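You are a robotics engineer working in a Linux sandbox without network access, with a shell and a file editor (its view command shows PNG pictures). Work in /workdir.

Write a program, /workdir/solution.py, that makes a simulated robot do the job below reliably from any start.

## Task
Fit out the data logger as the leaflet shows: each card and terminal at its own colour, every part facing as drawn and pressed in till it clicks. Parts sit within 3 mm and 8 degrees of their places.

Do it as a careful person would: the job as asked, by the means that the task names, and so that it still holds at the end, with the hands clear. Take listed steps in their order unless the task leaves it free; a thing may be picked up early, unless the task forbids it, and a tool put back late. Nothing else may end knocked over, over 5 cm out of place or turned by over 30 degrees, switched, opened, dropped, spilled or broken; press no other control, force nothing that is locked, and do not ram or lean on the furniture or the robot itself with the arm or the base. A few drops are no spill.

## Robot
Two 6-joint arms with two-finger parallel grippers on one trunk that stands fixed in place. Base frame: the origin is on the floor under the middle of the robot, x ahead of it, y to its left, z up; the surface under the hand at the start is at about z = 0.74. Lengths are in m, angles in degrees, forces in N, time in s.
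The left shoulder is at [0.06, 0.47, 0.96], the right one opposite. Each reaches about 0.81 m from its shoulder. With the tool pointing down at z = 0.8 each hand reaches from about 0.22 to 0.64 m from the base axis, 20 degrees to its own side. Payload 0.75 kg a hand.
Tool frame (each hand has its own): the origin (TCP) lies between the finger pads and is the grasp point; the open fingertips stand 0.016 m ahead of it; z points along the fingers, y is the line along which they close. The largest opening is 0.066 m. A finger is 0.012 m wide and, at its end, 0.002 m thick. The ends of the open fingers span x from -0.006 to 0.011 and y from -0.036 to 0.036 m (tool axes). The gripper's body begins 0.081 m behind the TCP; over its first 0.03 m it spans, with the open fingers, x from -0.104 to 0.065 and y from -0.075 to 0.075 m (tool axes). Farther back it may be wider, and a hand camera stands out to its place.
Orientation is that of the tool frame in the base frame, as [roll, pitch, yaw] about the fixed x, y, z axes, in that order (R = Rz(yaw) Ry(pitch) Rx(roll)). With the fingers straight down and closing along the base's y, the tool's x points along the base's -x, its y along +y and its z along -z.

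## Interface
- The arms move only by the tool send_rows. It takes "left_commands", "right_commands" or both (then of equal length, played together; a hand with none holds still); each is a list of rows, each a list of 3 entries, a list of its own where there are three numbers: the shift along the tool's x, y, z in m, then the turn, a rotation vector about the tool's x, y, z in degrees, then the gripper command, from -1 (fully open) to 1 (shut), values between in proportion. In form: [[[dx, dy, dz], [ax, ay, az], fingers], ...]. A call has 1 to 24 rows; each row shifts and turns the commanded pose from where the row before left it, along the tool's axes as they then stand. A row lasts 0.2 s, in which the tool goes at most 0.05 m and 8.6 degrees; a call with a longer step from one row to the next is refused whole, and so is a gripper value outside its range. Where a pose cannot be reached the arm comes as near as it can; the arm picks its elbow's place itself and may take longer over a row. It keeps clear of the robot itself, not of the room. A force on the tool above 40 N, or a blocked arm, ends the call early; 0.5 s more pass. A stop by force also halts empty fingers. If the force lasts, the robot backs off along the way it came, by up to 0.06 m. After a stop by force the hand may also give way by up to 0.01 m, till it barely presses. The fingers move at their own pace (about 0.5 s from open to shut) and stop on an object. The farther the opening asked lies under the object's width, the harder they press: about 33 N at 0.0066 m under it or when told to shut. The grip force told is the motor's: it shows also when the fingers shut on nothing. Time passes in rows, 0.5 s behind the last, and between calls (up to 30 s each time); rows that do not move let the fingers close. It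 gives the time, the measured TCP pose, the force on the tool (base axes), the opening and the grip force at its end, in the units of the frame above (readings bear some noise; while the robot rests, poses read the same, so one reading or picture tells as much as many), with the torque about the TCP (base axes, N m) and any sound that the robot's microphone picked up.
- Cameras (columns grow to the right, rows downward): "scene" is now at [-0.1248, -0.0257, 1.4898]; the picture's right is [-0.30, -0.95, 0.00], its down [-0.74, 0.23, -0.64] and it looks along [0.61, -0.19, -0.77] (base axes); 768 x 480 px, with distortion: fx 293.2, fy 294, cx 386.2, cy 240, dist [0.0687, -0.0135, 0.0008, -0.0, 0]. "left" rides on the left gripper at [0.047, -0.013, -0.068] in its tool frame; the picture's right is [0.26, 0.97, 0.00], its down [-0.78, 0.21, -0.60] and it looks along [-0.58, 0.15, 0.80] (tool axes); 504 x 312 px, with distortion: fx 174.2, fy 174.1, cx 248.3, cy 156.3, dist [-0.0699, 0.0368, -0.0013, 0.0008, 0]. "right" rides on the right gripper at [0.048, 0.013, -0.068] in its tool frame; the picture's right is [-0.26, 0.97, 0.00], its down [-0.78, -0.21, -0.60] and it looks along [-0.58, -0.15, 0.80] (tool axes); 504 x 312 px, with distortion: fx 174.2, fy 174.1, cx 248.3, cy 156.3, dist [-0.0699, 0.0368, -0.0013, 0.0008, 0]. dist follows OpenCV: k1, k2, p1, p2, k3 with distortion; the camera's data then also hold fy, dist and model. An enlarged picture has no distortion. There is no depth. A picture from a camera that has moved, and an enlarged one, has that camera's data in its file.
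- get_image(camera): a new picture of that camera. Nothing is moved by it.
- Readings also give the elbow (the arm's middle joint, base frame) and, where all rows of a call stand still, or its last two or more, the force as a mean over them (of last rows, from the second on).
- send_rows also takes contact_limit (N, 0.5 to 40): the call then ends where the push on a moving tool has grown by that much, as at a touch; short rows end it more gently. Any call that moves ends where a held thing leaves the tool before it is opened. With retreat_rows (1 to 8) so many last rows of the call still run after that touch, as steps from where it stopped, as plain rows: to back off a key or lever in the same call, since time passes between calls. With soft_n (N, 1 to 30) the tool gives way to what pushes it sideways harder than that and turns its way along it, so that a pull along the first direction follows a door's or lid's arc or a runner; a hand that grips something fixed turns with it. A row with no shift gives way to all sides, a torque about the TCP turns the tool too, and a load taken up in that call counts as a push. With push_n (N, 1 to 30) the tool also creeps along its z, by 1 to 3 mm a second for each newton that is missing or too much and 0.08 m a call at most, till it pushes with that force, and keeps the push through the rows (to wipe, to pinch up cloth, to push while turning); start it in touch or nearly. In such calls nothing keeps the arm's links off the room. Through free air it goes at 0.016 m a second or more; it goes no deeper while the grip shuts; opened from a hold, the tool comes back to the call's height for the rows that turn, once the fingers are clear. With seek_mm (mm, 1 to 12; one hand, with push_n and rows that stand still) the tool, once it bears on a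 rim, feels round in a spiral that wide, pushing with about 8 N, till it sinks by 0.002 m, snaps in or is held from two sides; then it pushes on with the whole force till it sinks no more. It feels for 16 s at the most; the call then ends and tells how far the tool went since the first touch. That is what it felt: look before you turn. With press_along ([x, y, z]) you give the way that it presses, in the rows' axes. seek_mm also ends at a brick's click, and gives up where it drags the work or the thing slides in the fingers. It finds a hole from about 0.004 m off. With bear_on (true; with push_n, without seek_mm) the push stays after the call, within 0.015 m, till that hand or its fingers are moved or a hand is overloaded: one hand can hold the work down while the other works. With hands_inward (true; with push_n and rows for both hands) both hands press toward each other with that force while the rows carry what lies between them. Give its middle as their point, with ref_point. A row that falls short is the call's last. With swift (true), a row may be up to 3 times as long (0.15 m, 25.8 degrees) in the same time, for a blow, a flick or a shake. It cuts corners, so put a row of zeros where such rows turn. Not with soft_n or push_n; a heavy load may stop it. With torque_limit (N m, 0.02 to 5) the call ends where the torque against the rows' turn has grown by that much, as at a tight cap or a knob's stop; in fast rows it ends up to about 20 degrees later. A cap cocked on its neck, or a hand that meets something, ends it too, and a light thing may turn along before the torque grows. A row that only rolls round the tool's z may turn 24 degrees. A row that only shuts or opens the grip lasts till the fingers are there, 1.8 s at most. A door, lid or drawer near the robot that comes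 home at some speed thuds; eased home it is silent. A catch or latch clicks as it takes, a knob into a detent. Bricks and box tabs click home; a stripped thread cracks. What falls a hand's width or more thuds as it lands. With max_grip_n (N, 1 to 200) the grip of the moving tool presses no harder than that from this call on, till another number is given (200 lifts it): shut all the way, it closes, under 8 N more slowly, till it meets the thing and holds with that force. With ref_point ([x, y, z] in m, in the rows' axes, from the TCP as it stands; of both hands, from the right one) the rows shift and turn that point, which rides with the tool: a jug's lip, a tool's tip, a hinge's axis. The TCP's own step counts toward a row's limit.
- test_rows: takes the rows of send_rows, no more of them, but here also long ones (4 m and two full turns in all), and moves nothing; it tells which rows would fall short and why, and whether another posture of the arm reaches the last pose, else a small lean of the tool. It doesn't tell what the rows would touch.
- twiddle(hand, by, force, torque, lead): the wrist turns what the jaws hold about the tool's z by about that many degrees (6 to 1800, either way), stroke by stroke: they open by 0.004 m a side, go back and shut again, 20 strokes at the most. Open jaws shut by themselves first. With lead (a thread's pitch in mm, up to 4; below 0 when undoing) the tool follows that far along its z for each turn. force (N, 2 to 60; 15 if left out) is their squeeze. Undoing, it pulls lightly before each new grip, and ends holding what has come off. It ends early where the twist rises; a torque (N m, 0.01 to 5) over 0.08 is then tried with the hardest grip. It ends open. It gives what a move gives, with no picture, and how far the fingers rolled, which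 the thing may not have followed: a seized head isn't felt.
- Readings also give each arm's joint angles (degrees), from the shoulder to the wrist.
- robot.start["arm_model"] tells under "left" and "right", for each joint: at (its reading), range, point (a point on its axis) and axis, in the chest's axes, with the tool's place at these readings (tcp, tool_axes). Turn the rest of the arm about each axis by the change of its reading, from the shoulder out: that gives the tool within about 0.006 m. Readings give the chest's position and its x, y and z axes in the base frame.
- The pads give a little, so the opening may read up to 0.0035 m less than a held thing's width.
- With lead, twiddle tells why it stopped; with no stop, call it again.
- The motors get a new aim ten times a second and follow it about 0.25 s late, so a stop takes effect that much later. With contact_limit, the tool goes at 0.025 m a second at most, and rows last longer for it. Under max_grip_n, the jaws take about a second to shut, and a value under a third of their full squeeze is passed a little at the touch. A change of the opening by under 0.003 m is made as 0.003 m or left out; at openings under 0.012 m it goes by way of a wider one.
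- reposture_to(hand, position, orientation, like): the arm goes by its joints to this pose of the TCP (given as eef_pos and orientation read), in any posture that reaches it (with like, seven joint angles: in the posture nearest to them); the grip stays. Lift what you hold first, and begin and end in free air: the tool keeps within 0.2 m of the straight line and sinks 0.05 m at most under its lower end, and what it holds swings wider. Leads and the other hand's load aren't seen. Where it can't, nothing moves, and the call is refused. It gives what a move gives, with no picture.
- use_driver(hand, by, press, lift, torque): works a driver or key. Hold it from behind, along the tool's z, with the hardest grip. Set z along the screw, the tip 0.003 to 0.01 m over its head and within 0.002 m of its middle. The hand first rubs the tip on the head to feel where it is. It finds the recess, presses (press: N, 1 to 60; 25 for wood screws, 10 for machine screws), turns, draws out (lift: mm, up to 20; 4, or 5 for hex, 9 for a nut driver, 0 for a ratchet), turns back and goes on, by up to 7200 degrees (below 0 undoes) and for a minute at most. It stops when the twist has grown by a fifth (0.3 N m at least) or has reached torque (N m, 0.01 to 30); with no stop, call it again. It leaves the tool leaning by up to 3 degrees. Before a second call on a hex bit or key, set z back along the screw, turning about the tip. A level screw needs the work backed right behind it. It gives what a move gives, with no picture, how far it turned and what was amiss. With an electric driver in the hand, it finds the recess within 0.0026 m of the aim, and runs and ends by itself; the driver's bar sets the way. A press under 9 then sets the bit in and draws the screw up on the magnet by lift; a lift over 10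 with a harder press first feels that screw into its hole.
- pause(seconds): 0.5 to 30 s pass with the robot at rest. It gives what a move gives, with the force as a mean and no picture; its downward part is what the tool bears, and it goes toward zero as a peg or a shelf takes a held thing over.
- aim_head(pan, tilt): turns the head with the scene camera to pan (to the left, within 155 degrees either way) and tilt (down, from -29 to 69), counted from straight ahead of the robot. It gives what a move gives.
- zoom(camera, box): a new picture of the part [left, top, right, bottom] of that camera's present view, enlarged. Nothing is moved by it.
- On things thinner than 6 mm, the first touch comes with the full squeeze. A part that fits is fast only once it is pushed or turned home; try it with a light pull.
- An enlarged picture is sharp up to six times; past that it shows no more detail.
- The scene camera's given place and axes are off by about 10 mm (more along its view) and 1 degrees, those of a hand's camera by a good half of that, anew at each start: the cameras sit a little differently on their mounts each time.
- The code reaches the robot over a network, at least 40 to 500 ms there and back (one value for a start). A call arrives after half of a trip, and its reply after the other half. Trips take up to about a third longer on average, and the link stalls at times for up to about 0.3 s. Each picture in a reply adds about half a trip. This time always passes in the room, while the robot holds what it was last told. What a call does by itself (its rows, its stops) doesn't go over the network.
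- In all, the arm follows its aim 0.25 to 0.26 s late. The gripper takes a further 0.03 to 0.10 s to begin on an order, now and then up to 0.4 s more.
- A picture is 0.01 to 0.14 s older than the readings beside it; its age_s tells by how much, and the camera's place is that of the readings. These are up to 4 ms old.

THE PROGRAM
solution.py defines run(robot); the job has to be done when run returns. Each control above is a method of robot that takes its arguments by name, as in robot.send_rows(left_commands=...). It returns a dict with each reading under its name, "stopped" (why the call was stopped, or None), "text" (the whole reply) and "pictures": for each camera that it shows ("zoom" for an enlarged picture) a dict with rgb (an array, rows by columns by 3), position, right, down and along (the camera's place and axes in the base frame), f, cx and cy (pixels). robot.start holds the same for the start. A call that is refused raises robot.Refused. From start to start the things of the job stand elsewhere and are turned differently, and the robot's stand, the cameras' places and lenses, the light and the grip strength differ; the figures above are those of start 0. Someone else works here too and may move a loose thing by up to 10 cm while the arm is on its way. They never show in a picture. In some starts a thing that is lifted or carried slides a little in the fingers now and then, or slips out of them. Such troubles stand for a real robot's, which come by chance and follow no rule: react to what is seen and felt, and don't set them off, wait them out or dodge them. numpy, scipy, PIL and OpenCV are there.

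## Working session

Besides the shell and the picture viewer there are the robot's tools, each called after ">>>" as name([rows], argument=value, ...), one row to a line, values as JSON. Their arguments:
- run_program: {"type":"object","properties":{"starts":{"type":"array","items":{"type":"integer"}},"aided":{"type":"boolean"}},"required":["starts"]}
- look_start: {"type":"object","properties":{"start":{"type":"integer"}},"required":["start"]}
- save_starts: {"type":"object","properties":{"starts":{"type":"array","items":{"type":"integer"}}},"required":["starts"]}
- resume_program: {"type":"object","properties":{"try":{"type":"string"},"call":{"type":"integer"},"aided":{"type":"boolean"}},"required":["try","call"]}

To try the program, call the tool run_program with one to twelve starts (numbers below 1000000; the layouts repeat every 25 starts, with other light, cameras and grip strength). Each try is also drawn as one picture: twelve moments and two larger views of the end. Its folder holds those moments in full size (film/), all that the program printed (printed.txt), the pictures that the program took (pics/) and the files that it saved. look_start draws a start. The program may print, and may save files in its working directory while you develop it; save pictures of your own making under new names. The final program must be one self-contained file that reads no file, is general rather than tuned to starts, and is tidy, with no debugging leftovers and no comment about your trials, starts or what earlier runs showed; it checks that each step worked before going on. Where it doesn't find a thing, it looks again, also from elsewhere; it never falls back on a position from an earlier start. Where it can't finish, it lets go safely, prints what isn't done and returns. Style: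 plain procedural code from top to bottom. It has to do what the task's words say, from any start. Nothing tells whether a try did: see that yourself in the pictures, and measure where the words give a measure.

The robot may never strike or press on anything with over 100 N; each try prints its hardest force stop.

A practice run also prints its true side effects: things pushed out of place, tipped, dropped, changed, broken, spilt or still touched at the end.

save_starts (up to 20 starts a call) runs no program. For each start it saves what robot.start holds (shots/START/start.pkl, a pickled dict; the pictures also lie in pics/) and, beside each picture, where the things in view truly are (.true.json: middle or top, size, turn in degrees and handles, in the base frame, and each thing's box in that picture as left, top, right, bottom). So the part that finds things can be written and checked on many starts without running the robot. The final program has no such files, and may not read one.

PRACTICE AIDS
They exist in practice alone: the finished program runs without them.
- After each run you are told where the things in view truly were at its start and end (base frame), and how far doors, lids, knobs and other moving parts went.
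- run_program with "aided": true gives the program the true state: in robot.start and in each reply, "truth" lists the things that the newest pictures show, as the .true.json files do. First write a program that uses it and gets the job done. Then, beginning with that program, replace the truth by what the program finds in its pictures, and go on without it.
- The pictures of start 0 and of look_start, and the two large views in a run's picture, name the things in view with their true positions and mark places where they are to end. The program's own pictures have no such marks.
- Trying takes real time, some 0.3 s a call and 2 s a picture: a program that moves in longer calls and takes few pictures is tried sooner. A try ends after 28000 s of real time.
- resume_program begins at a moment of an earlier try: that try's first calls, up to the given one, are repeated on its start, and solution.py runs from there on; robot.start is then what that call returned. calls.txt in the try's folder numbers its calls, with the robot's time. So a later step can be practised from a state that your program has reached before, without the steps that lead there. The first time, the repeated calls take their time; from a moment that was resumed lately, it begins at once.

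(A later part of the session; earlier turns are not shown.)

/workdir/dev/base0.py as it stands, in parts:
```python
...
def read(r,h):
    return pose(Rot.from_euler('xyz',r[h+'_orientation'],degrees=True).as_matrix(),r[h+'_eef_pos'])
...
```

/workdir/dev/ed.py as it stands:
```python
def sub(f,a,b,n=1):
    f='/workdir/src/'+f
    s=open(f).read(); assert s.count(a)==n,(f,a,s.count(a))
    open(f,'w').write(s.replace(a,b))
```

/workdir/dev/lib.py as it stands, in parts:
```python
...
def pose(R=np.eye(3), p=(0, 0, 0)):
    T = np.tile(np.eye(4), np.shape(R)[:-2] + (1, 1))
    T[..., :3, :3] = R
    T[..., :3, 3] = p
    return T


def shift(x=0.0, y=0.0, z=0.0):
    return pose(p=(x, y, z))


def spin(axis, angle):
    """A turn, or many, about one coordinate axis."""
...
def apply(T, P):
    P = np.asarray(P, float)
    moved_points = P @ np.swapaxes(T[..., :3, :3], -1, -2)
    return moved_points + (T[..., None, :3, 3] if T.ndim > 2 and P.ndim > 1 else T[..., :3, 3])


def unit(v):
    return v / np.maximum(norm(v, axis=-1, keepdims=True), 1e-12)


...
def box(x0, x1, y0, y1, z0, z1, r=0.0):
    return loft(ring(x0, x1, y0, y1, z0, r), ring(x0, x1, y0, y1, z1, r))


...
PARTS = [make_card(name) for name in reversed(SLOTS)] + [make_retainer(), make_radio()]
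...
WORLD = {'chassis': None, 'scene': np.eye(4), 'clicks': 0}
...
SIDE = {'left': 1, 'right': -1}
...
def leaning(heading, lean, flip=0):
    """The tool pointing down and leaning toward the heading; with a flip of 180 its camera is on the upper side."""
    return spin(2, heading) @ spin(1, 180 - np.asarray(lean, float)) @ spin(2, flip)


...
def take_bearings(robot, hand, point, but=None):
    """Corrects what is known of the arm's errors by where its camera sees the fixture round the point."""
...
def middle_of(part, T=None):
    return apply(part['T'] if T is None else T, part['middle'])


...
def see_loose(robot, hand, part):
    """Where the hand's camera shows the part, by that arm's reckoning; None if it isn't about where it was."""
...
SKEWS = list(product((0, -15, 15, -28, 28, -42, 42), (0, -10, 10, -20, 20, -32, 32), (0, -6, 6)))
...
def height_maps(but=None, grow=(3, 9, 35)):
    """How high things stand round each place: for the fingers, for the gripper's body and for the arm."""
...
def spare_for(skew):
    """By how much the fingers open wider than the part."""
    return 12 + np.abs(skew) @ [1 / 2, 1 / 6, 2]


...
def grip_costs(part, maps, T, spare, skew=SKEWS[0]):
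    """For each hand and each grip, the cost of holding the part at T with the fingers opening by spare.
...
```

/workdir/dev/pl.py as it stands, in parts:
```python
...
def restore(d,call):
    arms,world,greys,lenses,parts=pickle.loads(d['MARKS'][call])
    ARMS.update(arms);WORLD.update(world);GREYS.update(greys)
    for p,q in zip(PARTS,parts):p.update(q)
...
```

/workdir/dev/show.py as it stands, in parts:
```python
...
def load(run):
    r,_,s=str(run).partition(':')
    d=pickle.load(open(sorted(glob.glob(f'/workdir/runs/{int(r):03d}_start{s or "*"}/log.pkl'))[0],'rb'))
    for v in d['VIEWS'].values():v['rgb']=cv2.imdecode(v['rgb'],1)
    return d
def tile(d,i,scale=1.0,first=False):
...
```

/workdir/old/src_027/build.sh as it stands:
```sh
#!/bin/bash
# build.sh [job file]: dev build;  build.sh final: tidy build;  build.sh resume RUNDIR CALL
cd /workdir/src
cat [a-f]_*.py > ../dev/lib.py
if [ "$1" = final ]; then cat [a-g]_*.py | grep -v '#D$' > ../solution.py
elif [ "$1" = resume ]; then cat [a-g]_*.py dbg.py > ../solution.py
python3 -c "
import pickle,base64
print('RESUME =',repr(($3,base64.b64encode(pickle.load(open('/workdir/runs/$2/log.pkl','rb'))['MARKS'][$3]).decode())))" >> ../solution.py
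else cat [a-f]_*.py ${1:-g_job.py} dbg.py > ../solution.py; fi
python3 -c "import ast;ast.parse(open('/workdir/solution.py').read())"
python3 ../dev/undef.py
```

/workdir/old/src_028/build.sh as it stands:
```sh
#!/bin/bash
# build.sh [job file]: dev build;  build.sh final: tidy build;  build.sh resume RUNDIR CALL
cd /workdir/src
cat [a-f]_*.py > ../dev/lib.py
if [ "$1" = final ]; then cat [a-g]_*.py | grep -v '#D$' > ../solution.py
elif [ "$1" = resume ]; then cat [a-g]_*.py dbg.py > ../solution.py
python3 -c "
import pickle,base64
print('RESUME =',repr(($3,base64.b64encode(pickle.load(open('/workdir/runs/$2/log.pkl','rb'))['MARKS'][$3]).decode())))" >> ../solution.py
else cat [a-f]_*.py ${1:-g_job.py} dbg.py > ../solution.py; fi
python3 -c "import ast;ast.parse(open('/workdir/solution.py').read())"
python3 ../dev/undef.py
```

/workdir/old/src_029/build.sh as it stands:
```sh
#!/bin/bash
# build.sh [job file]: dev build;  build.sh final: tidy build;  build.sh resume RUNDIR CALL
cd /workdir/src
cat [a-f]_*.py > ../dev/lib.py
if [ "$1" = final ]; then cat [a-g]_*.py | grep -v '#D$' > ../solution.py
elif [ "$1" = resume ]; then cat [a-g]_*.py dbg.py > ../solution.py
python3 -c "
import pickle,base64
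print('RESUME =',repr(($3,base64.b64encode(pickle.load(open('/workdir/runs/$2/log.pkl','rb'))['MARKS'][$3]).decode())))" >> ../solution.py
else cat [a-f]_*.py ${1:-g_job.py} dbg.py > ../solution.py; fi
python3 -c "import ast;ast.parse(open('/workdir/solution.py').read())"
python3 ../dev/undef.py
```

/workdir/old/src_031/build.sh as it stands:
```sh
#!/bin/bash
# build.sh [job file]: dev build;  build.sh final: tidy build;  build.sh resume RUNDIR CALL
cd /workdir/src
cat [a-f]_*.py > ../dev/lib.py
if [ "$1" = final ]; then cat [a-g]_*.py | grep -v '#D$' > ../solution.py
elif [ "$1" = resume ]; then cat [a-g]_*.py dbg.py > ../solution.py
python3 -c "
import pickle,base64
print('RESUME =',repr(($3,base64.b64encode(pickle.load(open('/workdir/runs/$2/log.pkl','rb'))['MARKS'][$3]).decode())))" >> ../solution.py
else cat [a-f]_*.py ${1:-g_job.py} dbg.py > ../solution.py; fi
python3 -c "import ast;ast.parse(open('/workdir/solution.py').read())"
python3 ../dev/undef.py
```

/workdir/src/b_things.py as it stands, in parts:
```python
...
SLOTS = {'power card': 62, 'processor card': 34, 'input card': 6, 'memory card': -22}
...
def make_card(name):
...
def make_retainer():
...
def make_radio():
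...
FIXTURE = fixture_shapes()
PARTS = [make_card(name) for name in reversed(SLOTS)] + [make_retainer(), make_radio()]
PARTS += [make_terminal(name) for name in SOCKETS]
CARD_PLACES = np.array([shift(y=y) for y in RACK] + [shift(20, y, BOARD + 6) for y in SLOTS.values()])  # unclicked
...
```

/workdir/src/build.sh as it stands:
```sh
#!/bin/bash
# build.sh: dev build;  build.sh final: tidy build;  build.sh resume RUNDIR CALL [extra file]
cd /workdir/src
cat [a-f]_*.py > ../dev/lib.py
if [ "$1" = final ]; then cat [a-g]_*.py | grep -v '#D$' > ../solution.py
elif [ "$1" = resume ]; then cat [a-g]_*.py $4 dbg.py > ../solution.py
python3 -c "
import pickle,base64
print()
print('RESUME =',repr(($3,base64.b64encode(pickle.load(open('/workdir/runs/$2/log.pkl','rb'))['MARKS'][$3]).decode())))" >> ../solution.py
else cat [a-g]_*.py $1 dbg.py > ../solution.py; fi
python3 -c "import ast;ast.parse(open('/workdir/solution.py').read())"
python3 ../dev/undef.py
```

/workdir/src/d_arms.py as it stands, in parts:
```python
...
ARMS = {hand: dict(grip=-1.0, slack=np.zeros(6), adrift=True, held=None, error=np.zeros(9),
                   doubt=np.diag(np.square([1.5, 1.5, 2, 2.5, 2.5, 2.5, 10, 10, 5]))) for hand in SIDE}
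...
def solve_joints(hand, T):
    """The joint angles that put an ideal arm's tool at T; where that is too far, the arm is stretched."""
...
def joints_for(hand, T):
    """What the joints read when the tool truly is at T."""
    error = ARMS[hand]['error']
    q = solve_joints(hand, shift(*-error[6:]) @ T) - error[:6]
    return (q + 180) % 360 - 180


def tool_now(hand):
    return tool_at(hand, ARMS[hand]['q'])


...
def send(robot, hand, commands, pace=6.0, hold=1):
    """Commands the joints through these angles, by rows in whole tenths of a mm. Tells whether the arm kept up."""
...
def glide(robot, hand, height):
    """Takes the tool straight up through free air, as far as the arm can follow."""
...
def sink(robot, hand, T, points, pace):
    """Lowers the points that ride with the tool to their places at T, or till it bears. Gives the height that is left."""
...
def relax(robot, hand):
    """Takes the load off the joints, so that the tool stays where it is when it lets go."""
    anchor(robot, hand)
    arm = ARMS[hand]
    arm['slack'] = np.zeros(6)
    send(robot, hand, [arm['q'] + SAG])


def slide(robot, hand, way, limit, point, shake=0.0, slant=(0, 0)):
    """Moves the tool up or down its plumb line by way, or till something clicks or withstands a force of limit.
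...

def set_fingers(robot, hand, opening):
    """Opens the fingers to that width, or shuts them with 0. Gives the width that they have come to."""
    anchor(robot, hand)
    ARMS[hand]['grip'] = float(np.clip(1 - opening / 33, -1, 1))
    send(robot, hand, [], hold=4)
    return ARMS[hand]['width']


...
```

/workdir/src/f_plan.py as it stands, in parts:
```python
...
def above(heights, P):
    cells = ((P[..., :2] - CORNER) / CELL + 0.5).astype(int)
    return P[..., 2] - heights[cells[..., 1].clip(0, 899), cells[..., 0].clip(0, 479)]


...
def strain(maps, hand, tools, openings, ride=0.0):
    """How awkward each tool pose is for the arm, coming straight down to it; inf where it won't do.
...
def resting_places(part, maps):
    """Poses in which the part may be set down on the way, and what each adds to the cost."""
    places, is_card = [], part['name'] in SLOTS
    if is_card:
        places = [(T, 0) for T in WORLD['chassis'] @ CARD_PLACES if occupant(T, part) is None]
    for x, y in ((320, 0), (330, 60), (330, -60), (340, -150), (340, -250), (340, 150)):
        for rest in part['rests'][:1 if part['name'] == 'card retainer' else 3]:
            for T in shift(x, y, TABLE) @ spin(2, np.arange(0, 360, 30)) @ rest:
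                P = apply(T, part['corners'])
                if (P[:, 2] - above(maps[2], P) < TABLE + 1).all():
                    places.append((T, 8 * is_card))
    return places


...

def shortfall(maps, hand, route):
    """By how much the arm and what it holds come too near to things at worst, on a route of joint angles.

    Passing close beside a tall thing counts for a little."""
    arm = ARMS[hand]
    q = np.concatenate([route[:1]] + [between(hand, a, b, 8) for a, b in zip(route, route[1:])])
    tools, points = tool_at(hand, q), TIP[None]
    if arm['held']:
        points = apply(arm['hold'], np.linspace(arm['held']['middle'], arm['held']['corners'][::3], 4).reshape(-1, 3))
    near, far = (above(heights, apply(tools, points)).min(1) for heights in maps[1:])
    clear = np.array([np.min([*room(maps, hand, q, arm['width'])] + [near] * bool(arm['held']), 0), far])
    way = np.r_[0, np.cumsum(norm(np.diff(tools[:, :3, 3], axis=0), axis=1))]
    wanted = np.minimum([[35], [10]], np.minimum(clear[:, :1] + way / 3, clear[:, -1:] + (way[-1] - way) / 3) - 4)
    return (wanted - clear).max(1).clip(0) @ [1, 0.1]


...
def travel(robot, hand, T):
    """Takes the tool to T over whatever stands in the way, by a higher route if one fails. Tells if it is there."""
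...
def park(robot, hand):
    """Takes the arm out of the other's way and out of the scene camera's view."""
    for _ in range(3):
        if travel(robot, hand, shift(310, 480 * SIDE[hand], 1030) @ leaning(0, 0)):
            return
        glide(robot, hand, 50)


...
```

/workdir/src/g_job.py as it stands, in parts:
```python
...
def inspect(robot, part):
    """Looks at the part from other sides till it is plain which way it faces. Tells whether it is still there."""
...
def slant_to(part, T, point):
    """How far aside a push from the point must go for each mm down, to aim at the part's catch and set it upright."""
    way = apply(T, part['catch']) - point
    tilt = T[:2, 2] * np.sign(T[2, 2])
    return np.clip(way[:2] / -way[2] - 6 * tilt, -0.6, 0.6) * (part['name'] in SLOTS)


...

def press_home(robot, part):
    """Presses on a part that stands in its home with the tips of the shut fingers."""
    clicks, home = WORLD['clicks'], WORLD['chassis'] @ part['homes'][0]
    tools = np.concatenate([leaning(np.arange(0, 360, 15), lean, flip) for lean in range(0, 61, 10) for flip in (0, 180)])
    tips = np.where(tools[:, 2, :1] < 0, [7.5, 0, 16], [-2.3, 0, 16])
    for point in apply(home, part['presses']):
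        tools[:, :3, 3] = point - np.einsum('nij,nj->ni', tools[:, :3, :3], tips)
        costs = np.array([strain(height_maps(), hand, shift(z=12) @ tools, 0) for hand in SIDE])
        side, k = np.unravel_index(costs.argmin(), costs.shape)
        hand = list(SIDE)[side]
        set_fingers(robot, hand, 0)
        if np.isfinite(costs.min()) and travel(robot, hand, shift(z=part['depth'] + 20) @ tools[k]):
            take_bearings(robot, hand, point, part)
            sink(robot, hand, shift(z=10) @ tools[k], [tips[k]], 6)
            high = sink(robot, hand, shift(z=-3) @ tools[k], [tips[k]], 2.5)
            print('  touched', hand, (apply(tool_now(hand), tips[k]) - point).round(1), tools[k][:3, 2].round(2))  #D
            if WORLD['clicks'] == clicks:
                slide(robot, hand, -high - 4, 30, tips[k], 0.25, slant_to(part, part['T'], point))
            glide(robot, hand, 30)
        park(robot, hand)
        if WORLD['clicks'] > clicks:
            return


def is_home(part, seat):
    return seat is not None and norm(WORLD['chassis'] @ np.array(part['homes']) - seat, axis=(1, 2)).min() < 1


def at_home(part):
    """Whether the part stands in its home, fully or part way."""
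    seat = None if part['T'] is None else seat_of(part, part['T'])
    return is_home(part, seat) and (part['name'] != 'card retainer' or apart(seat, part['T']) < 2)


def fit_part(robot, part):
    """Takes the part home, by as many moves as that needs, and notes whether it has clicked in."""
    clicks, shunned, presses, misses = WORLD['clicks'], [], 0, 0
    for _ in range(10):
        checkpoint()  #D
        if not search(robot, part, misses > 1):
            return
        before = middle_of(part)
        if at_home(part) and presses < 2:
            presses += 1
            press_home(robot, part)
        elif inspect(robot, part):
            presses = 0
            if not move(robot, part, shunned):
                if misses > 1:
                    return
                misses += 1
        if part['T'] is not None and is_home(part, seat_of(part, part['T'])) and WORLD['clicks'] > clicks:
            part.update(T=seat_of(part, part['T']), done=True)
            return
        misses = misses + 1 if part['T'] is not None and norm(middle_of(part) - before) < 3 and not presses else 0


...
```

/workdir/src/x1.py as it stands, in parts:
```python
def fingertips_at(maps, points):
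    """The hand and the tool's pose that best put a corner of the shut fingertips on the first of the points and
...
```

```bash
cd /workdir; src/build.sh; cat > dev/pl3.py <<'E'
from pl import *
R=PARTS[4]
for run,call,i in (('031:20',438,217),('028:5',499,269)):
    d=load(run);restore(d,call);C=WORLD['chassis'];print(run,C[:3,3], [(p['name'],apply(inv(C),middle_of(p)).round()) for p in PARTS[5:] if p['T'] is not None])
    maps=height_maps(R)
    for y in (-200,-230,-250,-270,-290,-310,-330,-360):
        out=[]
        for x,a in ((119.5,0),(124,0),(132,10),(119.5,-10),(119.5,-20)):
            T=C@shift(x,y,-8)@spin(2,a)
            cs=np.array([grip_costs(R,maps,T,spare_for(s),s).min() for s in SKEWS if s[2]==0]);k=cs.argmin()
            out.append('%5.1f %s'%(cs.min(),[s for s in SKEWS if s[2]==0][k][:2]))
        print(y,' | '.join(out))
E
cd dev; time python3 pl3.py 2>&1 | tail -30
```

```text
unused globals ['make_card', 'make_terminal']
031:20 [550.05 -10.1  748.  ] [('radio module', array([  11., -290.,   12.])), ('two way terminal', array([-237.,  -83.,   -2.])), ('three way terminal', array([-179., -121.,   -2.])), ('four way terminal', array([-128., -250.,    6.]))]
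-200   inf (0, 0) |   inf (0, 0) |   7.8 (0, -20) |   inf (0, 0) |   8.5 (-28, 0)
-230  23.2 (42, -10) |  24.1 (42, -10) |   6.0 (0, -20) |   inf (0, 0) |   6.8 (-15, 0)
-250   6.0 (0, -20) |   6.1 (0, -20) |   5.6 (0, -20) |   6.6 (0, -10) |   5.6 (0, -10)
-270   5.6 (0, -20) |   5.2 (0, -20) |   5.6 (0, -20) |   5.6 (0, -20) |   4.4 (0, -10)
-290  19.3 (15, -10) |   4.9 (0, -20) |   5.2 (0, -20) |  18.4 (15, -10) |   3.9 (0, -10)
-310  19.2 (15, -10) |   4.8 (0, -20) |   5.0 (0, -20) |  19.5 (15, -10) |   3.6 (0, -10)
-330  18.9 (15, -10) |   4.9 (0, -20) |   5.1 (0, -20) |   9.5 (15, -10) |   3.5 (0, -10)
-360   5.3 (0, -20) |   5.4 (0, -20) |   6.8 (0, -10) |   5.7 (0, -20) |   5.6 (0, -20)
028:5 [542.07 -35.48 748.  ] [('radio module', array([ -35., -236.,   12.])), ('two way terminal', array([-145., -173.,    0.])), ('three way terminal', array([-108., -101.,    6.])), ('four way terminal', array([-203., -166.,   -2.]))]
-200   inf (0, 0) |   inf (0, 0) |   5.9 (0, 20) |   inf (0, 0) |   5.3 (-15, 0)
-230  21.6 (42, 0) |  22.0 (42, 0) |   5.5 (0, -20) |   inf (0, 0) |   4.6 (-15, 0)
-250   4.8 (0, -10) |   5.9 (0, -20) |   5.3 (0, -20) |   3.8 (0, -10) |   4.0 (0, -10)
-270   3.2 (0, -10) |   4.2 (0, -10) |   5.4 (0, -20) |   3.4 (0, -10) |   3.3 (0, -10)
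-290   2.9 (0, -10) |   3.9 (0, -10) |   5.0 (0, -20) |   7.1 (0, -10) |   3.5 (0, -10)
-310   2.8 (0, -10) |   3.8 (0, -10) |   4.9 (0, -20) |  17.4 (15, -10) |   3.4 (0, -10)
-330   2.9 (0, -10) |   3.9 (0, -10) |   5.0 (0, -20) |   6.2 (15, -10) |   3.3 (0, -10)
-360   3.8 (0, -10) |   5.3 (0, -20) |   4.0 (0, -10) |   5.4 (0, -20) |   5.3 (0, -20)
real	0m34.378s
user	0m32.427s
sys	0m1.889s
```

```bash
cd /workdir; grep -h '  plan ' runs/02[6-9]_*/printed.txt runs/031_*/printed.txt | grep -v '(0, 0)' | awk '{$1="";print}' | cut -c1-90 | sort | head -70; diff old/src_031/f_plan.py src/f_plan.py; diff old/src_031/g_job.py src/g_job.py
```

```text
 card retainer 13.4 1.8 (0, -10) [330. -60. 740.]
 card retainer 13.8 2.0 (0, 10) [ 340. -250. 740.]
 card retainer 14.9 3.3 (0, 10) [320. 0. 740.]
 card retainer 15.9 5.4 (0, 20) [320. 0. 740.]
 card retainer 17.5 5.8 (0, 20) [330. -60. 740.]
 card retainer 18.7 7.7 (-42, 0) [330. 60. 740.]
 card retainer 20.5 9.7 (-42, 10) [330. 60. 740.]
 card retainer 21.6 9.8 (-42, -10) [330. 60. 740.]
 card retainer 24.3 12.2 (-42, -10) [340. 150. 740.]
 four way terminal 10.6 3.9 (-15, 0) [ 340. -150. 740.]
 four way terminal 8.9 2.8 (-15, 0) [ 340. -150. 740.]
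 four way terminal 9.3 3.2 (-15, 0) [330. -60. 740.]
 processor card 16.2 5.7 (0, -10) [546. 156. 748.]
 processor card 16.3 5.6 (0, 10) [546. 156. 748.]
 processor card 22.4 11.7 (-15, -10) [546. 156. 748.]
 processor card 23.6 14.8 (15, 32) [546. 156. 748.]
 radio module 11.0 3.4 (0, -10) [314. 10. 752.]
 radio module 16.1 6.4 (28, 0) [ 346. -160. 752.]
 radio module 17.6 9.5 (28, 10) [ 346. -260. 752.]
 radio module 19.5 9.6 (28, 0) [ 340. -250. 740.]
 radio module 19.8 11.1 (0, -32) [ 340. -150. 740.]
 radio module 21.6 13.0 (0, -32) [ 340. -150. 740.]
 three way terminal 10.6 3.5 (-15, 0) [320. 0. 740.]
 three way terminal 10.7 3.7 (-15, 0) [320. 0. 740.]
 three way terminal 10.9 3.7 (-15, 0) [330. -60. 740.]
 three way terminal 13.1 6.1 (28, 0) [ 340. -150. 740.]
 two way terminal 10.2 3.2 (15, 0) [330. -60. 740.]
 two way terminal 10.2 3.9 (-15, 0) [330. -60. 740.]
 two way terminal 12.4 5.5 (-28, 0) [330. -60. 740.]
 two way terminal 9.9 3.5 (0, 10) [330. -60. 740.]
8c8
< SKEWS = list(product((0, -15, 15, -28, 28, -42, 42), (0, -10, 10, -20, 20, -32, 32)))
---
> SKEWS = list(product((0, -15, 15, -28, 28, -42, 42), (0, -10, 10, -20, 20, -32, 32), (0, -6, 6)))
17c17
<     clutter = [box(-110, 400, -900, -385, 0, 150), box(-110, 400, 480, 900, 0, 150), box(195, 400, -900, 900, 0, 280)]
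---
>     clutter = [box(-110, 100, -900, -385, 0, 140), box(-110, 400, 480, 900, 0, 150), box(195, 400, -900, 900, 0, 280)]
42,43c42,45
< def strain(maps, hand, tools, openings, rise=25.0):
<     """How awkward each tool pose is for the arm, coming straight down to it from rise above; inf where it won't do."""
---
> def strain(maps, hand, tools, openings, ride=0.0):
>     """How awkward each tool pose is for the arm, coming straight down to it; inf where it won't do.
> 
>     The open fingers may be held up by ride, if they can sink the rest of the way as they close."""
46c48
<     q, high = joints_for(hand, tools[index]), joints_for(hand, shift(z=rise) @ tools[index])
---
>     q, high = joints_for(hand, tools[index]), joints_for(hand, shift(z=25) @ tools[index])
53c55
<         fingers = np.minimum(fingers, room(maps, hand, q, np.maximum(openings - 10, 0))[0])
---
>         fingers = np.minimum(fingers + ride, room(maps, hand, q, np.maximum(openings - 10 - 2.5 * ride, 0))[0])
62c64
<     """The tool poses turned about their fingertips: by one angle round the plumb line and by another out of level."""
---
>     """The tool poses turned about their fingertips, round the plumb line and out of level, and shifted aside."""
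65c67
<     return pose(turns.as_matrix(), tips - turns.apply(tips) + [0, 0, abs(skew[1]) / 12]) @ tools
---
>     return pose(turns.as_matrix(), tips - turns.apply(tips) + [0, 0, abs(skew[1]) / 12]) @ tools @ shift(y=skew[2])
70c72,79
<     return 12 + abs(skew[0]) / 2 + abs(skew[1]) / 6
---
>     return 12 + np.abs(skew) @ [1 / 2, 1 / 6, 2]
> 
> 
> def blocked(part, maps, T, skew):
>     """For each grip, whether the part would run into something as the closing fingers turn and shift it."""
>     ground, corners = cv2.erode(maps[0], np.ones((5, 5))), part['rough'][0]['corners']
>     swung = skewed(T @ part['grips'], np.multiply(skew, [1, 0, 1])) @ inv(part['grips'])
>     return above(ground, apply(swung, corners)).min(1) < min(above(ground, apply(T, corners)).min(), 0) - 3
73c82
< def grip_costs(part, maps, T, spare, skew=(0, 0)):
---
> def grip_costs(part, maps, T, spare, skew=SKEWS[0]):
83c92
<             costs[k, level] = strain(maps, hand, tools, np.minimum(part['widths'][level] + spare, 66))
---
>             costs[k, level] = strain(maps, hand, tools, np.minimum(part['widths'][level] + spare, 66), abs(skew[2]))
85c94,96
<     unsure = abs(skew[0]) / 6 + abs(skew[1]) / 6 + (part['widths'] * skew[1] / 290) ** 4
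---
>     unsure = np.abs(skew) @ [1 / 6, 1 / 6, 1 / 4] + (part['widths'] * skew[1] / 290) ** 4
>     if skew[0] or skew[2]:
>         unsure += 12 * blocked(part, maps, T, skew)
81,83c81,83
<     if abs(skew[1]) > 10:
<         set_fingers(robot, hand, width + (opening - width) / 2)
<         left = sink(robot, hand, shift(z=-2.5) @ tool, [TIP], 2) - 2.5
---
>     for gap in np.arange(opening - 8, width + 2 + abs(skew[0]) / 4, -7) if any(skew) else []:
>         set_fingers(robot, hand, gap)
>         left = sink(robot, hand, shift(z=-3) @ tool, [TIP], 2) - 3
85c85
<     if left > 4 or not -4 < set_fingers(robot, hand, 0) - width < 2 + norm(skew) / 5:
---
>     if left > 4 or not -4 < set_fingers(robot, hand, 0) - width < 2 + norm(skew[:2]) / 5:
```

```bash
cd /workdir/src; cp ../old/src_031/f_plan.py ../old/src_031/g_job.py .; PYTHONPATH=../dev python3 - <<'E'
from ed import sub
sub('f_plan.py', "box(-110, 400, -900, -385, 0, 150)", "box(-110, 100, -900, -385, 0, 140)")
sub('f_plan.py', '''def strain(maps, hand, tools, openings, rise=25.0):
    """How awkward each tool pose is for the arm, coming straight down to it from rise above; inf where it won't do."""''', '''def strain(maps, hand, tools, openings):
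    """How awkward each tool pose is for the arm, coming straight down to it; inf where it won't do."""''')
sub('f_plan.py', "shift(z=rise)", "shift(z=25)")
sub('f_plan.py', '''def shortfall(maps, hand, route):''', '''def fingertips_at(maps, stations, least_lean):
    """The cost, the hand and the tool's pose that best bring a corner of the fingertips to each of the stations,
    which are points with the fingers' opening there; and that corner. The pose has it at the origin."""
    tools = np.concatenate([leaning(np.arange(0, 360, 15), lean, flip)
                            for lean in range(least_lean, 61, 10) for flip in (0, 180)])
    tips = np.where(tools[:, 2, :1] < 0, [7.5, 0, 16], [-2.3, 0, 16])
    tools[:, :3, 3] = -np.einsum('nij,nj->ni', tools[:, :3, :3], tips)
    costs = np.array([np.mean([strain(maps, hand, shift(*point) @ tools, opening) for point, opening in stations], 0)
                      for hand in SIDE])
    side, k = np.unravel_index(costs.argmin(), costs.shape)
    return costs.min(), list(SIDE)[side], tools[k], tips[k]


def drags(bar):
    """Where a fingertip can bear on the bar, the way it may go from there, and the poses that the bar passes through.

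    Lying flat, the bar is towed by one of its holes and trails behind. On its narrow side, it is toppled."""
    T, middle, found = bar['T'], middle_of(bar), []
    for end in (-1, 1):
        heading = np.degrees(np.arctan2(end * T[1, 1], end * T[0, 1]))
        top = T[:3, 2] * np.sign(T[2, 2])
        if top[2] < 0.6:
            for way in 20 * spin(2, [heading - 90, heading + 90])[:, :3, 0]:
                fallen = shift(*middle + 0.6 * way) @ spin(2, heading - 90) @ shift(z=-7)
                found.append((middle + 45 * end * T[:3, 1] + [0, 0, 7], way, fallen[None]))
            continue
        hole = middle + 66 * end * T[:3, 1] + 5 * top
        for angle, length in product(range(-90, 91, 10), (50, 80, 110, 140)):
            way, gone = spin(2, heading + angle)[:3, 0], np.linspace(0, length, 6)[1:]
            lag = 2 * np.degrees(np.arctan(np.tan(np.radians(angle) / 2) * np.exp(-gone / 100)))
            passed = pose(spin(2, heading + angle - lag - 90)[:, :3, :3], hole + np.outer(gone, way))
            found.append((hole, length * way, passed @ shift(0, -66, -10)))
    return found


def plan_drag(bar):
    """Where the bar lies out of every grip's reach: the point and the way of the drag that helps most. Else None."""
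    maps = height_maps(bar)
    ground = cv2.erode(maps[0], np.ones((5, 5)))
    spine = np.c_[np.tile([-7, 7], 15), np.repeat(np.linspace(-73, 73, 15), 2), np.zeros(30)]
    best = min(grip_costs(bar, maps, bar['T'], spare_for(skew), skew).min() for skew in SKEWS[:5]), None
    print('  drag? cost', round(best[0], 1))  #D
    for point, way, passed in drags(bar) if best[0] > 7 else []:
        if above(ground, apply(passed, spine))[-1].min() > -4 and above(ground, apply(passed, spine)).min() > -7:
            T = shift(z=-above(ground, apply(passed[-1], spine)).min()) @ passed[-1]
            cost = min(20, *[grip_costs(bar, maps, T, spare_for(skew), skew).min() for skew in SKEWS[:5]])
            if cost + 1 < best[0]:
                cost += fingertips_at(maps, [(point + [0, 0, 2], 0), (point + way + [0, 0, 2], 0)], 30)[0] / 2
                best = min(best, (cost + norm(way) / 200, (point, way)), key=first_of)
                print('    ', point.round(), way.round(), round(cost, 1), apply(inv(WORLD['chassis']), middle_of(bar, T)).round())  #D
    return best[1]


def shortfall(maps, hand, route):''')
E
cat > ../dev/pl3.py <<'E'
from pl import *
R=PARTS[4]
for run,call,i in (('031:20',438,217),('028:5',499,269)):
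    d=load(run);restore(d,call);C=WORLD['chassis'];R['T']=d['LOG'][i]['r']['T']
    y=apply(inv(C),middle_of(R))[1]
    for name,T in (('initial',R['T']),('flat',C@shift(120,y,-8)),('side',C@shift(122,y,-8)@R['rests'][1])):
        R['T']=T;t=time.time();print(run,name,apply(inv(C),middle_of(R)).round());r=plan_drag(R);print(' ->',r,round(time.time()-t,1))
E
./build.sh; cd ../dev; python3 pl3.py 2>&1 | cut -c1-150 | awk 'NR<90'
```

```text
unused globals ['make_card', 'make_terminal', 'plan_drag']
031:20 initial [ 116. -154.    3.]
  drag? cost inf
     [ 658. -100.  759.] [50.  6.  0.] inf [ 137. -144.    5.]
     [ 658. -100.  759.] [48. 15.  0.] inf [ 136. -136.    5.]
     [ 658. -100.  759.] [76. 24.  0.] inf [ 152. -121.    5.]
     [ 658. -100.  759.] [44. 23.  0.] inf [ 135. -129.    5.]
     [ 658. -100.  759.] [71. 37.  0.] inf [ 150. -110.    5.]
     [ 658. -100.  759.] [40. 30.  0.] inf [ 133. -122.    5.]
     [ 658. -100.  759.] [64. 48.  0.] inf [ 147. -101.   -3.]
     [ 658. -100.  759.] [34. 37.  0.] inf [ 131. -117.    5.]
     [ 658. -100.  759.] [54. 59.  0.] inf [142. -92.  -3.]
     [ 658. -100.  759.] [75. 81.  0.] inf [156. -67.  -3.]
     [ 658. -100.  759.] [27. 42.  0.] inf [ 128. -112.   -3.]
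     [ 658. -100.  759.] [43. 67.  0.] inf [136. -85.  -3.]
     [ 658. -100.  759.] [60. 92.  0.] inf [147. -58.  -3.]
     [ 658. -100.  759.] [ 76. 118.   0.] inf [159. -32.  -3.]
     [ 658. -100.  759.] [19. 46.  0.] inf [ 124. -108.   -3.]
     [ 658. -100.  759.] [31. 74.  0.] inf [130. -80.  -3.]
     [ 658. -100.  759.] [ 43. 101.   0.] inf [137. -52.  -3.]
     [ 658. -100.  759.] [ 54. 129.   0.] inf [146. -23.  -3.]
     [ 658. -100.  759.] [11. 49.  0.] inf [ 120. -106.   -3.]
     [ 658. -100.  759.] [18. 78.  0.] inf [123. -77.  -3.]
     [ 658. -100.  759.] [ 24. 107.   0.] inf [126. -47.  -3.]
     [ 658. -100.  759.] [ 31. 136.   0.] inf [131. -18.  -3.]
     [ 658. -100.  759.] [ 2. 50.  0.] inf [ 116. -105.    5.]
     [ 658. -100.  759.] [ 4. 80.  0.] inf [115. -75.   5.]
     [ 658. -100.  759.] [  5. 110.   0.] inf [115. -45.   5.]
     [ 658. -100.  759.] [  7. 140.   0.] inf [115. -15.   5.]
     [ 658. -100.  759.] [-6. 50.  0.] inf [ 111. -105.    5.]
     [ 658. -100.  759.] [-10.  79.   0.] inf [107. -75.   5.]
     [ 658. -100.  759.] [-14. 109.   0.] inf [103. -45.   5.]
     [ 658. -100.  759.] [-17. 139.   0.] inf [ 99. -16.   5.]
     [ 658. -100.  759.] [-15.  48.   0.] 21.1 [ 107. -106.    5.]
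     [ 658. -100.  759.] [-24.  76.   0.] inf [100. -77.   5.]
     [ 658. -100.  759.] [-32. 105.   0.] inf [ 92. -48.   9.]
     [ 658. -100.  759.] [-23.  44.   0.] inf [ 104. -108.    5.]
     [ 658. -100.  759.] [-30.  40.   0.] inf [ 100. -112.    9.]
     [ 675. -231.  753.] [ -4. -80.   0.] 20.2 [ 121. -234.   -3.]
     [ 675. -231.  753.] [  -5. -110.    0.] inf [ 122. -263.   -3.]
     [ 675. -231.  753.] [  -7. -140.    0.] inf [ 121. -293.   -3.]
     [ 675. -231.  753.] [ 10. -79.   0.] 6.3 [ 129. -233.   -3.]
     [ 675. -231.  753.] [  14. -109.    0.] 6.6 [ 133. -263.   -3.]
     [ 675. -231.  753.] [  17. -139.    0.] inf [ 137. -293.   -3.]
 -> (array([ 674.79, -231.  ,  752.97]), array([  9.95, -79.38,   0.  ])) 0.9
031:20 flat [ 120. -154.   -3.]
  drag? cost inf
     [ 668. -232.  750.] [ -1. -50.   0.] 20.2 [ 120. -204.   -3.]
     [ 668. -232.  750.] [  -1. -110.    0.] 6.4 [ 120. -264.   -3.]
     [ 668. -232.  750.] [  -2. -140.    0.] inf [ 120. -294.   -3.]
     [ 668. -232.  750.] [  18. -109.    0.] 6.1 [ 131. -263.   -3.]
     [ 668. -232.  750.] [  23. -138.    0.] inf [ 136. -293.   -3.]
 -> (array([ 667.68, -231.63,  750.  ]), array([  17.94, -108.53,    0.  ])) 0.5
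031:20 side [ 122. -154.   -1.]
  drag? cost inf
     [ 670. -211.  754.] [20. -0.  0.] 20.3 [ 134. -154.   -3.]
 -> (array([ 669.91, -210.65,  754.  ]), array([20.  , -0.21,  0.  ])) 0.1
028:5 initial [ 121. -229.   -1.]
  drag? cost inf
     [ 655. -199.  754.] [49.  9.  0.] 8.2 [ 141. -218.   -3.]
     [ 655. -199.  754.] [69. 40.  0.] inf [ 153. -184.   -3.]
     [ 655. -199.  754.] [61. 52.  0.] 8.1 [ 149. -174.   -3.]
     [ 655. -199.  754.] [70. 85.  0.] inf [ 157. -141.   -3.]
     [ 655. -199.  754.] [54. 96.  0.] inf [ 148. -132.   -3.]
     [ 655. -199.  754.] [ 69. 122.   0.] inf [ 159. -105.   -3.]
     [ 655. -199.  754.] [-0. 50.  0.] 5.5 [ 118. -180.    5.]
     [ 655. -199.  754.] [-38.  32.   0.] 5.0 [ 101. -191.    5.]
     [ 655. -199.  754.] [-70.  40.   0.] 2.6 [  81. -177.    5.]
     [ 655. -199.  754.] [-104.   37.    0.] 0.8 [  57. -170.    5.]
     [ 655. -199.  754.] [-132.   47.    0.] 0.4 [  33. -155.    5.]
     [ 655. -199.  754.] [-138.   23.    0.] 0.3 [  31. -172.    5.]
 -> (array([ 654.7 , -198.52,  754.4 ]), array([-138.02,   23.48,    0.  ])) 1.3
028:5 flat [ 120. -229.   -3.]
  drag? cost inf
     [ 664. -329.  750.] [  0. -50.   0.] 4.4 [ 120. -279.   -3.]
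     [ 664. -329.  750.] [  1. -80.   0.] inf [ 120. -309.   -3.]
 -> (array([ 664.3 , -329.49,  750.  ]), array([  0.38, -50.  ,   0.  ])) 0.4
028:5 side [ 122. -229.   -1.]
  drag? cost inf
     [ 666. -308.  754.] [20.  0.  0.] 20.2 [ 134. -229.   -3.]
 -> (array([ 666.14, -308.47,  754.  ]), array([20.  ,  0.15,  0.  ])) 0.1
```

```bash
cd /workdir/src; PYTHONPATH=../dev python3 - <<'E'
from ed import sub
s=open('f_plan.py').read()
a=s.index('def plan_drag'); b=s.index('def shortfall')
s=s[:a]+'''def plan_drag(bar):
    """Where the bar lies out of the grips' reach, the drag that helps most: its point, its way, the bar's pose after
    it, and the hand with its tool's pose and fingertip. Else None."""
    maps = height_maps(bar)
    ground = cv2.erode(maps[0], np.ones((5, 5)))
    sole = np.c_[np.tile([-7, 7], 15), np.repeat(np.linspace(-73, 73, 15), 2), np.zeros(30)]
    best = min(grip_costs(bar, maps, bar['T'], spare_for(skew), skew).min() for skew in SKEWS[:5]), None
    print('  drag? cost', round(best[0], 1))  #D
    for point, way, passed in drags(bar) if best[0] > 7 else []:
        gaps = above(ground, apply(passed, sole)).min(1)
        if gaps.min() > -5:
            T = shift(z=-gaps[-1]) @ passed[-1]
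            cost = min(20, *[grip_costs(bar, maps, T, spare_for(skew), skew).min() for skew in SKEWS[:5]])
            effort, *finger = fingertips_at(maps, [point + [0, 0, 2], point + way + [0, 0, 2]], 30)
            best = min(best, (cost + effort / 2 + norm(way) / 200, (point, way, T, *finger)), key=first_of)
    if best[1]: print('  drag', round(best[0], 1), best[1][0].round(), best[1][1].round(), best[1][4][:3, 2].round(2))  #D
    return best[1]


'''+s[b:]
open('f_plan.py','w').write(s)
sub('f_plan.py','''def fingertips_at(maps, stations, least_lean):
    """The cost, the hand and the tool's pose that best bring a corner of the fingertips to each of the stations,
    which are points with the fingers' opening there; and that corner. The pose has it at the origin."""''','''def fingertips_at(maps, points, least_lean):
    """The cost, the hand and the tool's pose that best bring a corner of the shut fingertips to each of the points;
    and that corner, which the pose has at the origin."""''')
sub('f_plan.py','''    costs = np.array([np.mean([strain(maps, hand, shift(*point) @ tools, opening) for point, opening in stations], 0)
                      for hand in SIDE])
''','''    costs = np.array([np.mean([strain(maps, hand, shift(*point) @ tools, 0) for point in points], 0) for hand in SIDE])
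''')
sub('d_arms.py','''def set_fingers(''','''def tow(robot, hand, way):
    """Takes the tool, which bears on something, that way along the table. The soft arm has to be led well beyond."""
    arm, start = ARMS[hand], tool_now(hand)
    lead = solve_joints(hand, arm['aim']) - arm['q']
    for ahead in np.arange(20, norm(way) + 41, 10):
        kept_up = send(robot, hand, [joints_for(hand, shift(*ahead * unit(way) - [0, 0, 2]) @ start) + lead], 4)
        print('    tow', ahead, (tool_now(hand) - start)[:3, 3].round(1), arm['force'])  #D
        if not kept_up or (tool_now(hand) - start)[:3, 3] @ unit(way) > norm(way) - 5:
            break
    relax(robot, hand)


def set_fingers(''')
s=open('g_job.py').read()
a=s.index('def press_home'); b=s.index('def is_home')
s=s[:a]+'''def drag(robot, bar):
    """Drags the bar with a fingertip, if no grip reaches it where it lies. Tells whether it set about that."""
    step, planned = plan_drag(bar), bar['T']
    if step is None:
        return False
    point, way, after, hand, T, tip = step
    set_fingers(robot, hand, 50)
    seen = see_loose(robot, hand, bar) if travel(robot, hand, shift(*point + [0, 0, 30]) @ T) else None
    if seen is not None:
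        T = shift(*apply(seen @ inv(planned), point)) @ T
        set_fingers(robot, hand, 0)
        sink(robot, hand, shift(z=4) @ T, [tip], 6)
        sink(robot, hand, shift(z=-12) @ T, [tip], 2.5)
        tow(robot, hand, way)
        glide(robot, hand, 30)
        bar['T'] = after
    park(robot, hand)
    return True


def press_home(robot, part):
    """Presses on a part that stands in its home with the tips of the shut fingers."""
    clicks = WORLD['clicks']
    for point in apply(WORLD['chassis'] @ part['homes'][0], part['presses']):
        cost, hand, T, tip = fingertips_at(height_maps(), [point + [0, 0, 12]], 0)
        T = shift(*point) @ T
        set_fingers(robot, hand, 0)
        if np.isfinite(cost) and travel(robot, hand, shift(z=part['depth'] + 20) @ T):
            take_bearings(robot, hand, point, part)
            sink(robot, hand, shift(z=10) @ T, [tip], 6)
            high = sink(robot, hand, shift(z=-3) @ T, [tip], 2.5)
            print('  touched', hand, (apply(tool_now(hand), tip) - point).round(1), T[:3, 2].round(2))  #D
            if WORLD['clicks'] == clicks:
                slide(robot, hand, -high - 4, 30, tip, 0.25, slant_to(part, part['T'], point))
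            glide(robot, hand, 30)
        park(robot, hand)
        if WORLD['clicks'] > clicks:
            return


'''+s[b:]
open('g_job.py','w').write(s)
sub('g_job.py','''        elif inspect(robot, part):
            presses = 0
''','''        elif part is RETAINER and not part['lodged'] and drag(robot, part):
            presses = 0
        elif inspect(robot, part):
            presses = 0
''')
sub('g_job.py',"(part['name'] != 'card retainer' or","(part is not RETAINER or")
sub('f_plan.py',"1 if part['name'] == 'card retainer' else 3","1 if part is RETAINER else 3")
sub('b_things.py','''PARTS = [make_card(name) for name in reversed(SLOTS)] + [make_retainer(), make_radio()]
''','''RETAINER = make_retainer()
PARTS = [make_card(name) for name in reversed(SLOTS)] + [RETAINER, make_radio()]
''')
E
./build.sh resume 031_start20 438
```

```text
unused globals ['make_card', 'make_terminal']
```

>>> resume_program(try="031_start20", call=438)

```text
start 20: the program ran to its end; ended at 1414 s after 721 calls; force stops 3, the hardest at 40 N; side effects: none; picture: runs/035_start20/film.png
truly, at the start (base frame, m): power card middle [0.543, 0.187, 0.785], turned -90.0 degrees; processor card middle [0.543, 0.267, 0.785], turned -90.0 degrees; input card middle [0.543, 0.147, 0.785], turned -90.0 degrees; memory card middle [0.543, 0.227, 0.785], turned -90.0 degrees; card retainer middle [0.657, -0.15, 0.752], turned 100.0 degrees; radio module middle [0.544, -0.279, 0.76], turned -42.0 degrees; two way terminal middle [0.307, -0.077, 0.746], turned -13.0 degrees; three way terminal middle [0.364, -0.116, 0.746], turned 131.0 degrees; four way terminal middle [0.416, -0.245, 0.754], turned 23.0 degrees; logger chassis middle [0.543, 0.005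, 0.793], turned -90.0 degrees; logger assembly jig middle [0.535, 0.005, 0.755], turned -90.0 degrees
truly, at the end (base frame, m): power card middle [0.564, 0.066, 0.807], turned -90.0 degrees; processor card middle [0.564, 0.038, 0.807], turned -90.0 degrees; input card middle [0.564, 0.01, 0.807], turned -90.0 degrees; memory card middle [0.564, -0.018, 0.807], turned -89.0 degrees; card retainer middle [0.588, 0.024, 0.836], turned 90.0 degrees; radio module middle [0.572, -0.072, 0.795], turned -90.0 degrees; two way terminal middle [0.494, 0.066, 0.782], turned -90.0 degrees; three way terminal middle [0.494, 0.022, 0.782], turned -90.0 degrees; four way terminal middle [0.494, -0.03, 0.782], turned -90.0 degrees; red work t-shirt middle [0.527, -0.462, 0.784], its own corners (two of the hem, then the upper outer ends) [[0.433, -0.47, 0.743], [0.537, -0.444, 0.742], [0.446, -0.587, 0.752], [0.459, -0.403, 0.741]], the middle of its top edge [0.636, -0.494, 0.744], 12% lying open
                                                                                                                                                                                                                                                                                                                                                                                                                                                                                                                                                                                                                                                                                                                                                                                                                                                                                                                                                                                                                                                                                                                                                                                                                                                                                                                                                                                                                                                 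                                                                                                                                                                                                                                                                                                                                                                                                                                                                                                                                                                                                                                                                                                                                                                                                                                                                                                                                                                                                                                                                                                     .
cpu 127 pictures 145 calls 1159 not done []
```

```bash
cd /workdir; cut -c1-160 runs/035_start20/printed.txt | grep -vE '^    (sink|feel|slide)|travel|bearings|  held|glid' | head -120
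```

```text
== card retainer
-- call 438 cpu 1
 [0] [1]  scores card retainer [0.28 0.36 0.17 0.1  0.4  0.08 0.04 0.14 0.23 0.04 0.04 0.33 0.22 0.05]
  found card retainer 0.63 [ 667.  -166.7  750.4] [-176.  -11.   32.] False inf
  drag? cost inf
  drag 21.4 [ 661. -101.  758.] [-22.  45.   0.] [ 0.38  0.66 -0.64]
 [33]  seen [ 0.4 -2.2  1.4  0.7 -0.3 -0.2] [0.66] 0.17
-- call 456 cpu 34
 [34] [35]  scores card retainer [0.67]
  found card retainer 0.67 [ 666.8 -166.7  750.7] [-175.  -12.   32.] False inf
  drag? cost inf
  drag 21.3 [ 660. -101.  759.] [-23.  44.   0.] [ 0.38  0.66 -0.64]
 [37]  seen [11.1 -3.2 10.8  0.2  3.5 -0.1] [0.4] 0.13
-- call 465 cpu 35
 [38] [39]  scores card retainer [0.67]
  found card retainer 0.67 [ 666.5 -166.7  750.9] [-175.  -12.   32.] False inf
 [42]  scores card retainer [0.61]
  found card retainer 0.61 [ 666.1 -165.3  751.1] [-175.  -13.   32.] False inf
  drag? cost inf
  drag 21.2 [ 659. -100.  759.] [-23.  44.   0.] [ 0.38  0.66 -0.64]
 [44]  seen [-1.4  1.   2.3  0.3 -0.2  0.3] [0.71] 0.65
    tow 20.0 [2.  2.3 0.2] [-1.7 -3.4  6.2]
    tow 30.0 [-7.8 19.8 -0.4] [0.7 0.6 3.1]
    tow 40.0 [-6.8 20.6 -0.4] [ 2.2 -1.6  5.9]
    tow 50.0 [-6.3 22.  -0.3] [ 2.5 -3.5  5.7]
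    tow 60.0 [-6.1 23.5 -0.4] [-3.1 -7.4  8.8]
    tow 70.0 [-15.9  39.9  -0.3] [-6.3 -7.8  7.9]
    tow 80.0 [-17.   44.9  -0.3] [-3.7 -6.3  7.5]
-- call 504 cpu 38
 [45] [46]  scores card retainer [0.55]
  found card retainer 0.55 [ 644.1 -121.4  754.1] [-1. -1.  5.] False inf
  drag? cost 5.6
  plan card retainer 17.2 5.8 (0, -20) [330.  60. 740.]
    right tips [  0. -20.   5.] closing [-1.  0.  0.] along [-0.01  0.3  -0.95] [ 0.    0.31 -0.95] x up -0.3
 [48]  seen [-0.9  1.7  1.2 -0.6  0.8  0.3] [0.65] 0.64
  at grip [-0.2  0.3 -1.7] [0.  0.2 0.1]
  gripped 13.7 of 14
  jump stop right [ 28.  40.  44.  11.  50. -76.] [ -0.  -17.2  -0.8  -0.    0.5   0.4] [-4.5 -2.5 -0.6] stopped (right hand): the force on the tool passed its 
  jump stop right [ 28.  47.  45.  11.  49. -77.] [-0.  -9.3 -0.3  0.1  0.2  0.1] [ 4.1  1.7 -0.2] stopped (right hand): the force on the tool passed its limit 
  jump stop right [ 28.  36.  45.  11.  49. -77.] [  0.1 -18.8  -1.1  -0.2   0.2   0.5] [ 0.  -0.6 -2.2] stopped (right hand): the force on the tool passed its 
-- call 561 cpu 41
 [52] [53]  scores card retainer [0.48]
  scores card retainer [0.21 0.3  0.23 0.24 0.14 0.2  0.1  0.11 0.09 0.14 0.03 0.14 0.13 0.14]
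  found card retainer 0.48 [ 649.9 -117.3  756.9] [  3. -21.   6.] False inf
  drag? cost 1.8
  plan card retainer 14.0 2.2 (0, 0) [330.  60. 740.]
    right tips [  0. -40.   5.] closing [1. 0. 0.] along [ 0.32  0.27 -0.91] [ 0.    0.21 -0.98] x up 0.22
 [83]  seen [ 3.5 -0.1 -2.1 -0.2  6.6 -0.6] [0.79] 0.72
  stop right [-14.3  -7.    4.3] [-0.   4.2 -7.3 -0.1  3.4  0.3] None
  at grip [-2.1 -1.2 14.4] [ 0.4 -0.8 -0.3]
  width 27.0
-- call 594 cpu 74
 [84] [85]  scores card retainer [0.64]
  found card retainer 0.64 [ 652.4 -117.7  754.4] [ 1. -0.  6.] False inf
  drag? cost 6.9
  plan card retainer 19.3 6.8 (-28, 0) [340. 150. 740.]
    right tips [  0. -20.   5.] closing [1. 0. 0.] along [-0.07  0.68 -0.73] [ 0.    0.67 -0.74] x up 0.68
 [88]  seen [ 0.7  0.2  0.6 -2.6 -0.1 -0.9] [0.77] 0.75
  at grip [-0.6 -0.  -1.7] [-0.3  0.2  0.2]
  gripped 12.9 of 14
  misfit [ 1.  26.5] [-0.3 -0.   0.1]
  down [1.3 1.5] [-0.9 -3.2  5.5]
-- call 637 cpu 77
 [94] [95]  scores card retainer [0.73]
  found card retainer 0.73 [337.3 148.5 745.4] [-0. -0. -0.] False inf
  drag? cost 0.0
  plan card retainer 6.2 2.5 (0, 0) home
    left tips [ 0. 40.  5.] closing [-1.  0.  0.] along [ 0.   -0.74 -0.67] [-0.01 -0.74 -0.67] x up 0.74
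 [97]  seen [4.7 2.7 1.3 1.7 3.6 0.3] [0.84] 0.8
  at grip [-0.5  0.2 -0.4] [ 0.2  0.4 -0.5]
  gripped 12.9 of 14
  misfit [ 3.5 28. ] [2.2 1.  0.9]
  misfit [ 0.8 16.2] [-0.5  0.8 -0.1]
  misfit [ 1.8 10.3] [-2.   0.8 -1. ]
  misfit [ 1.6 20.2] [-2.1  0.6 -1. ]
  misfit [ 1.7 14.5] [-0.2  0.2 -0.1]
  chassis alone [ 0.1  0.1  0.5  0.2 -0.1 -0.1]
  misfit [1.3 5.7] [-0.2  0.4 -0.3]
  slid 3.5 of 3.6 effort 0 [10.6 -5.2 -4. ] [-0.1 -0. ]
  misfit [ 1.6 16.5] [1.3 0.6 0.7]
  heard snap
== radio module
-- call 751 cpu 84
 [128] [129]  scores radio module [0.76]
  found radio module 0.76 [ 558.5 -300.8  760.2] [-80. -49.  49.] False inf
  plan radio module 2.6 0.6 (0, 0) home
    right tips [ 0.  0. 12.] closing [1. 0. 0.] along [ 0.52 -0.27 -0.81] [ 0.01  0.81 -0.59] x up -0.59
 [131]  seen [ 0.   0.2  1.6  0.1  0.2 -0.8] [0.59] 0.64
  at grip [ 0.8 -0.2  0.7] [ 0.1  0.  -0.2]
  gripped 35.0 of 36.0
  chassis alone [ 0.2 -0.4  0.6 -0.  -0.1  0.1]
  misfit [ 2.6 31.2] [-0.5 -0.6 -0.1]
  chassis alone [ 0.  -0.2  0.8 -0.2 -0.2 -0.1]
  misfit [ 0.2 14.2] [-0.   0.   0.1]
  chassis alone [-0.  -0.9  0.7  0.2 -0.4 -0.3]
  misfit [0.7 2.4] [-0.6  0.5  0.2]
  sunk to [0.8 2.3] [-6.3 -2.1  5.3]
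  heard snap
  slid -1.6 of -10.3 effort 15.9 [-8.3 -4.8 18.5] [0.3 0. ]
== two way terminal
-- call 809 cpu 88
 [146] [147]  scores two way terminal [0.83]
    twins [  0.  -17.2   0.  -17. ]
  found two way terminal 0.83 [312.8 -90.2 746.1] [ 59. -76.  59.] False 0.0
 [150] [151] [152] [153] [154]  seen [-3.1  0.2 -1.9 -0.1  0.6  0.6] [0.67 0.55 0.33 0.31 0.4 ] 0.53
    twins [  0.  -27.6 -14.8 -42.5]
  plan two way terminal 7.7 1.4 (0, 0) [330. -60. 740.]
    right tips [ 0.  0. 14.] closing [0. 1. 0.] along [ 0.15  0.65 -0.75] [ 0.    0.74 -0.67] x up -0.67
 [157] [158] [159] [160] [161]  seen [-2.1  1.   1.4 -0.2 -0.1 -0.5] [0.6  0.62 0.43 0.45 0.49] 0.67
    twins [ 18.1 -44.7 -14.8 -56.6]
 [162]    sink [ 3.5 15.2] [ 1.3 -3.3 15.2] [-0.7  0.3 -0.1] [ 0.1 -0.1  1.3] [ 0.1 -0.2 -0.1  0.5  0.5 -0.4]
  at grip [-0.1 -0.1  0.2] [ 1.  -0.5 -0.6]
  gripped 14.1 of 15.0
  refused right [  50.   26.  126.  126.   20. -149.] [ 47.  29. 121. 113.  26. -53.] it found no way there; nothing moved
  misfit [ 6.  32.7] [ 1.1 -1.3  0.3]
  down [1.  1.6] [-4.7 -6.3  8.7]
-- call 856 cpu 94
 [171] [172]  scores two way terminal [0.69]
    twins [25.4 -2.8  0.   0. ]
  found two way terminal 0.69 [331.4 -58.5 751.9] [ -1.  -1. -90.] False 25.4
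```

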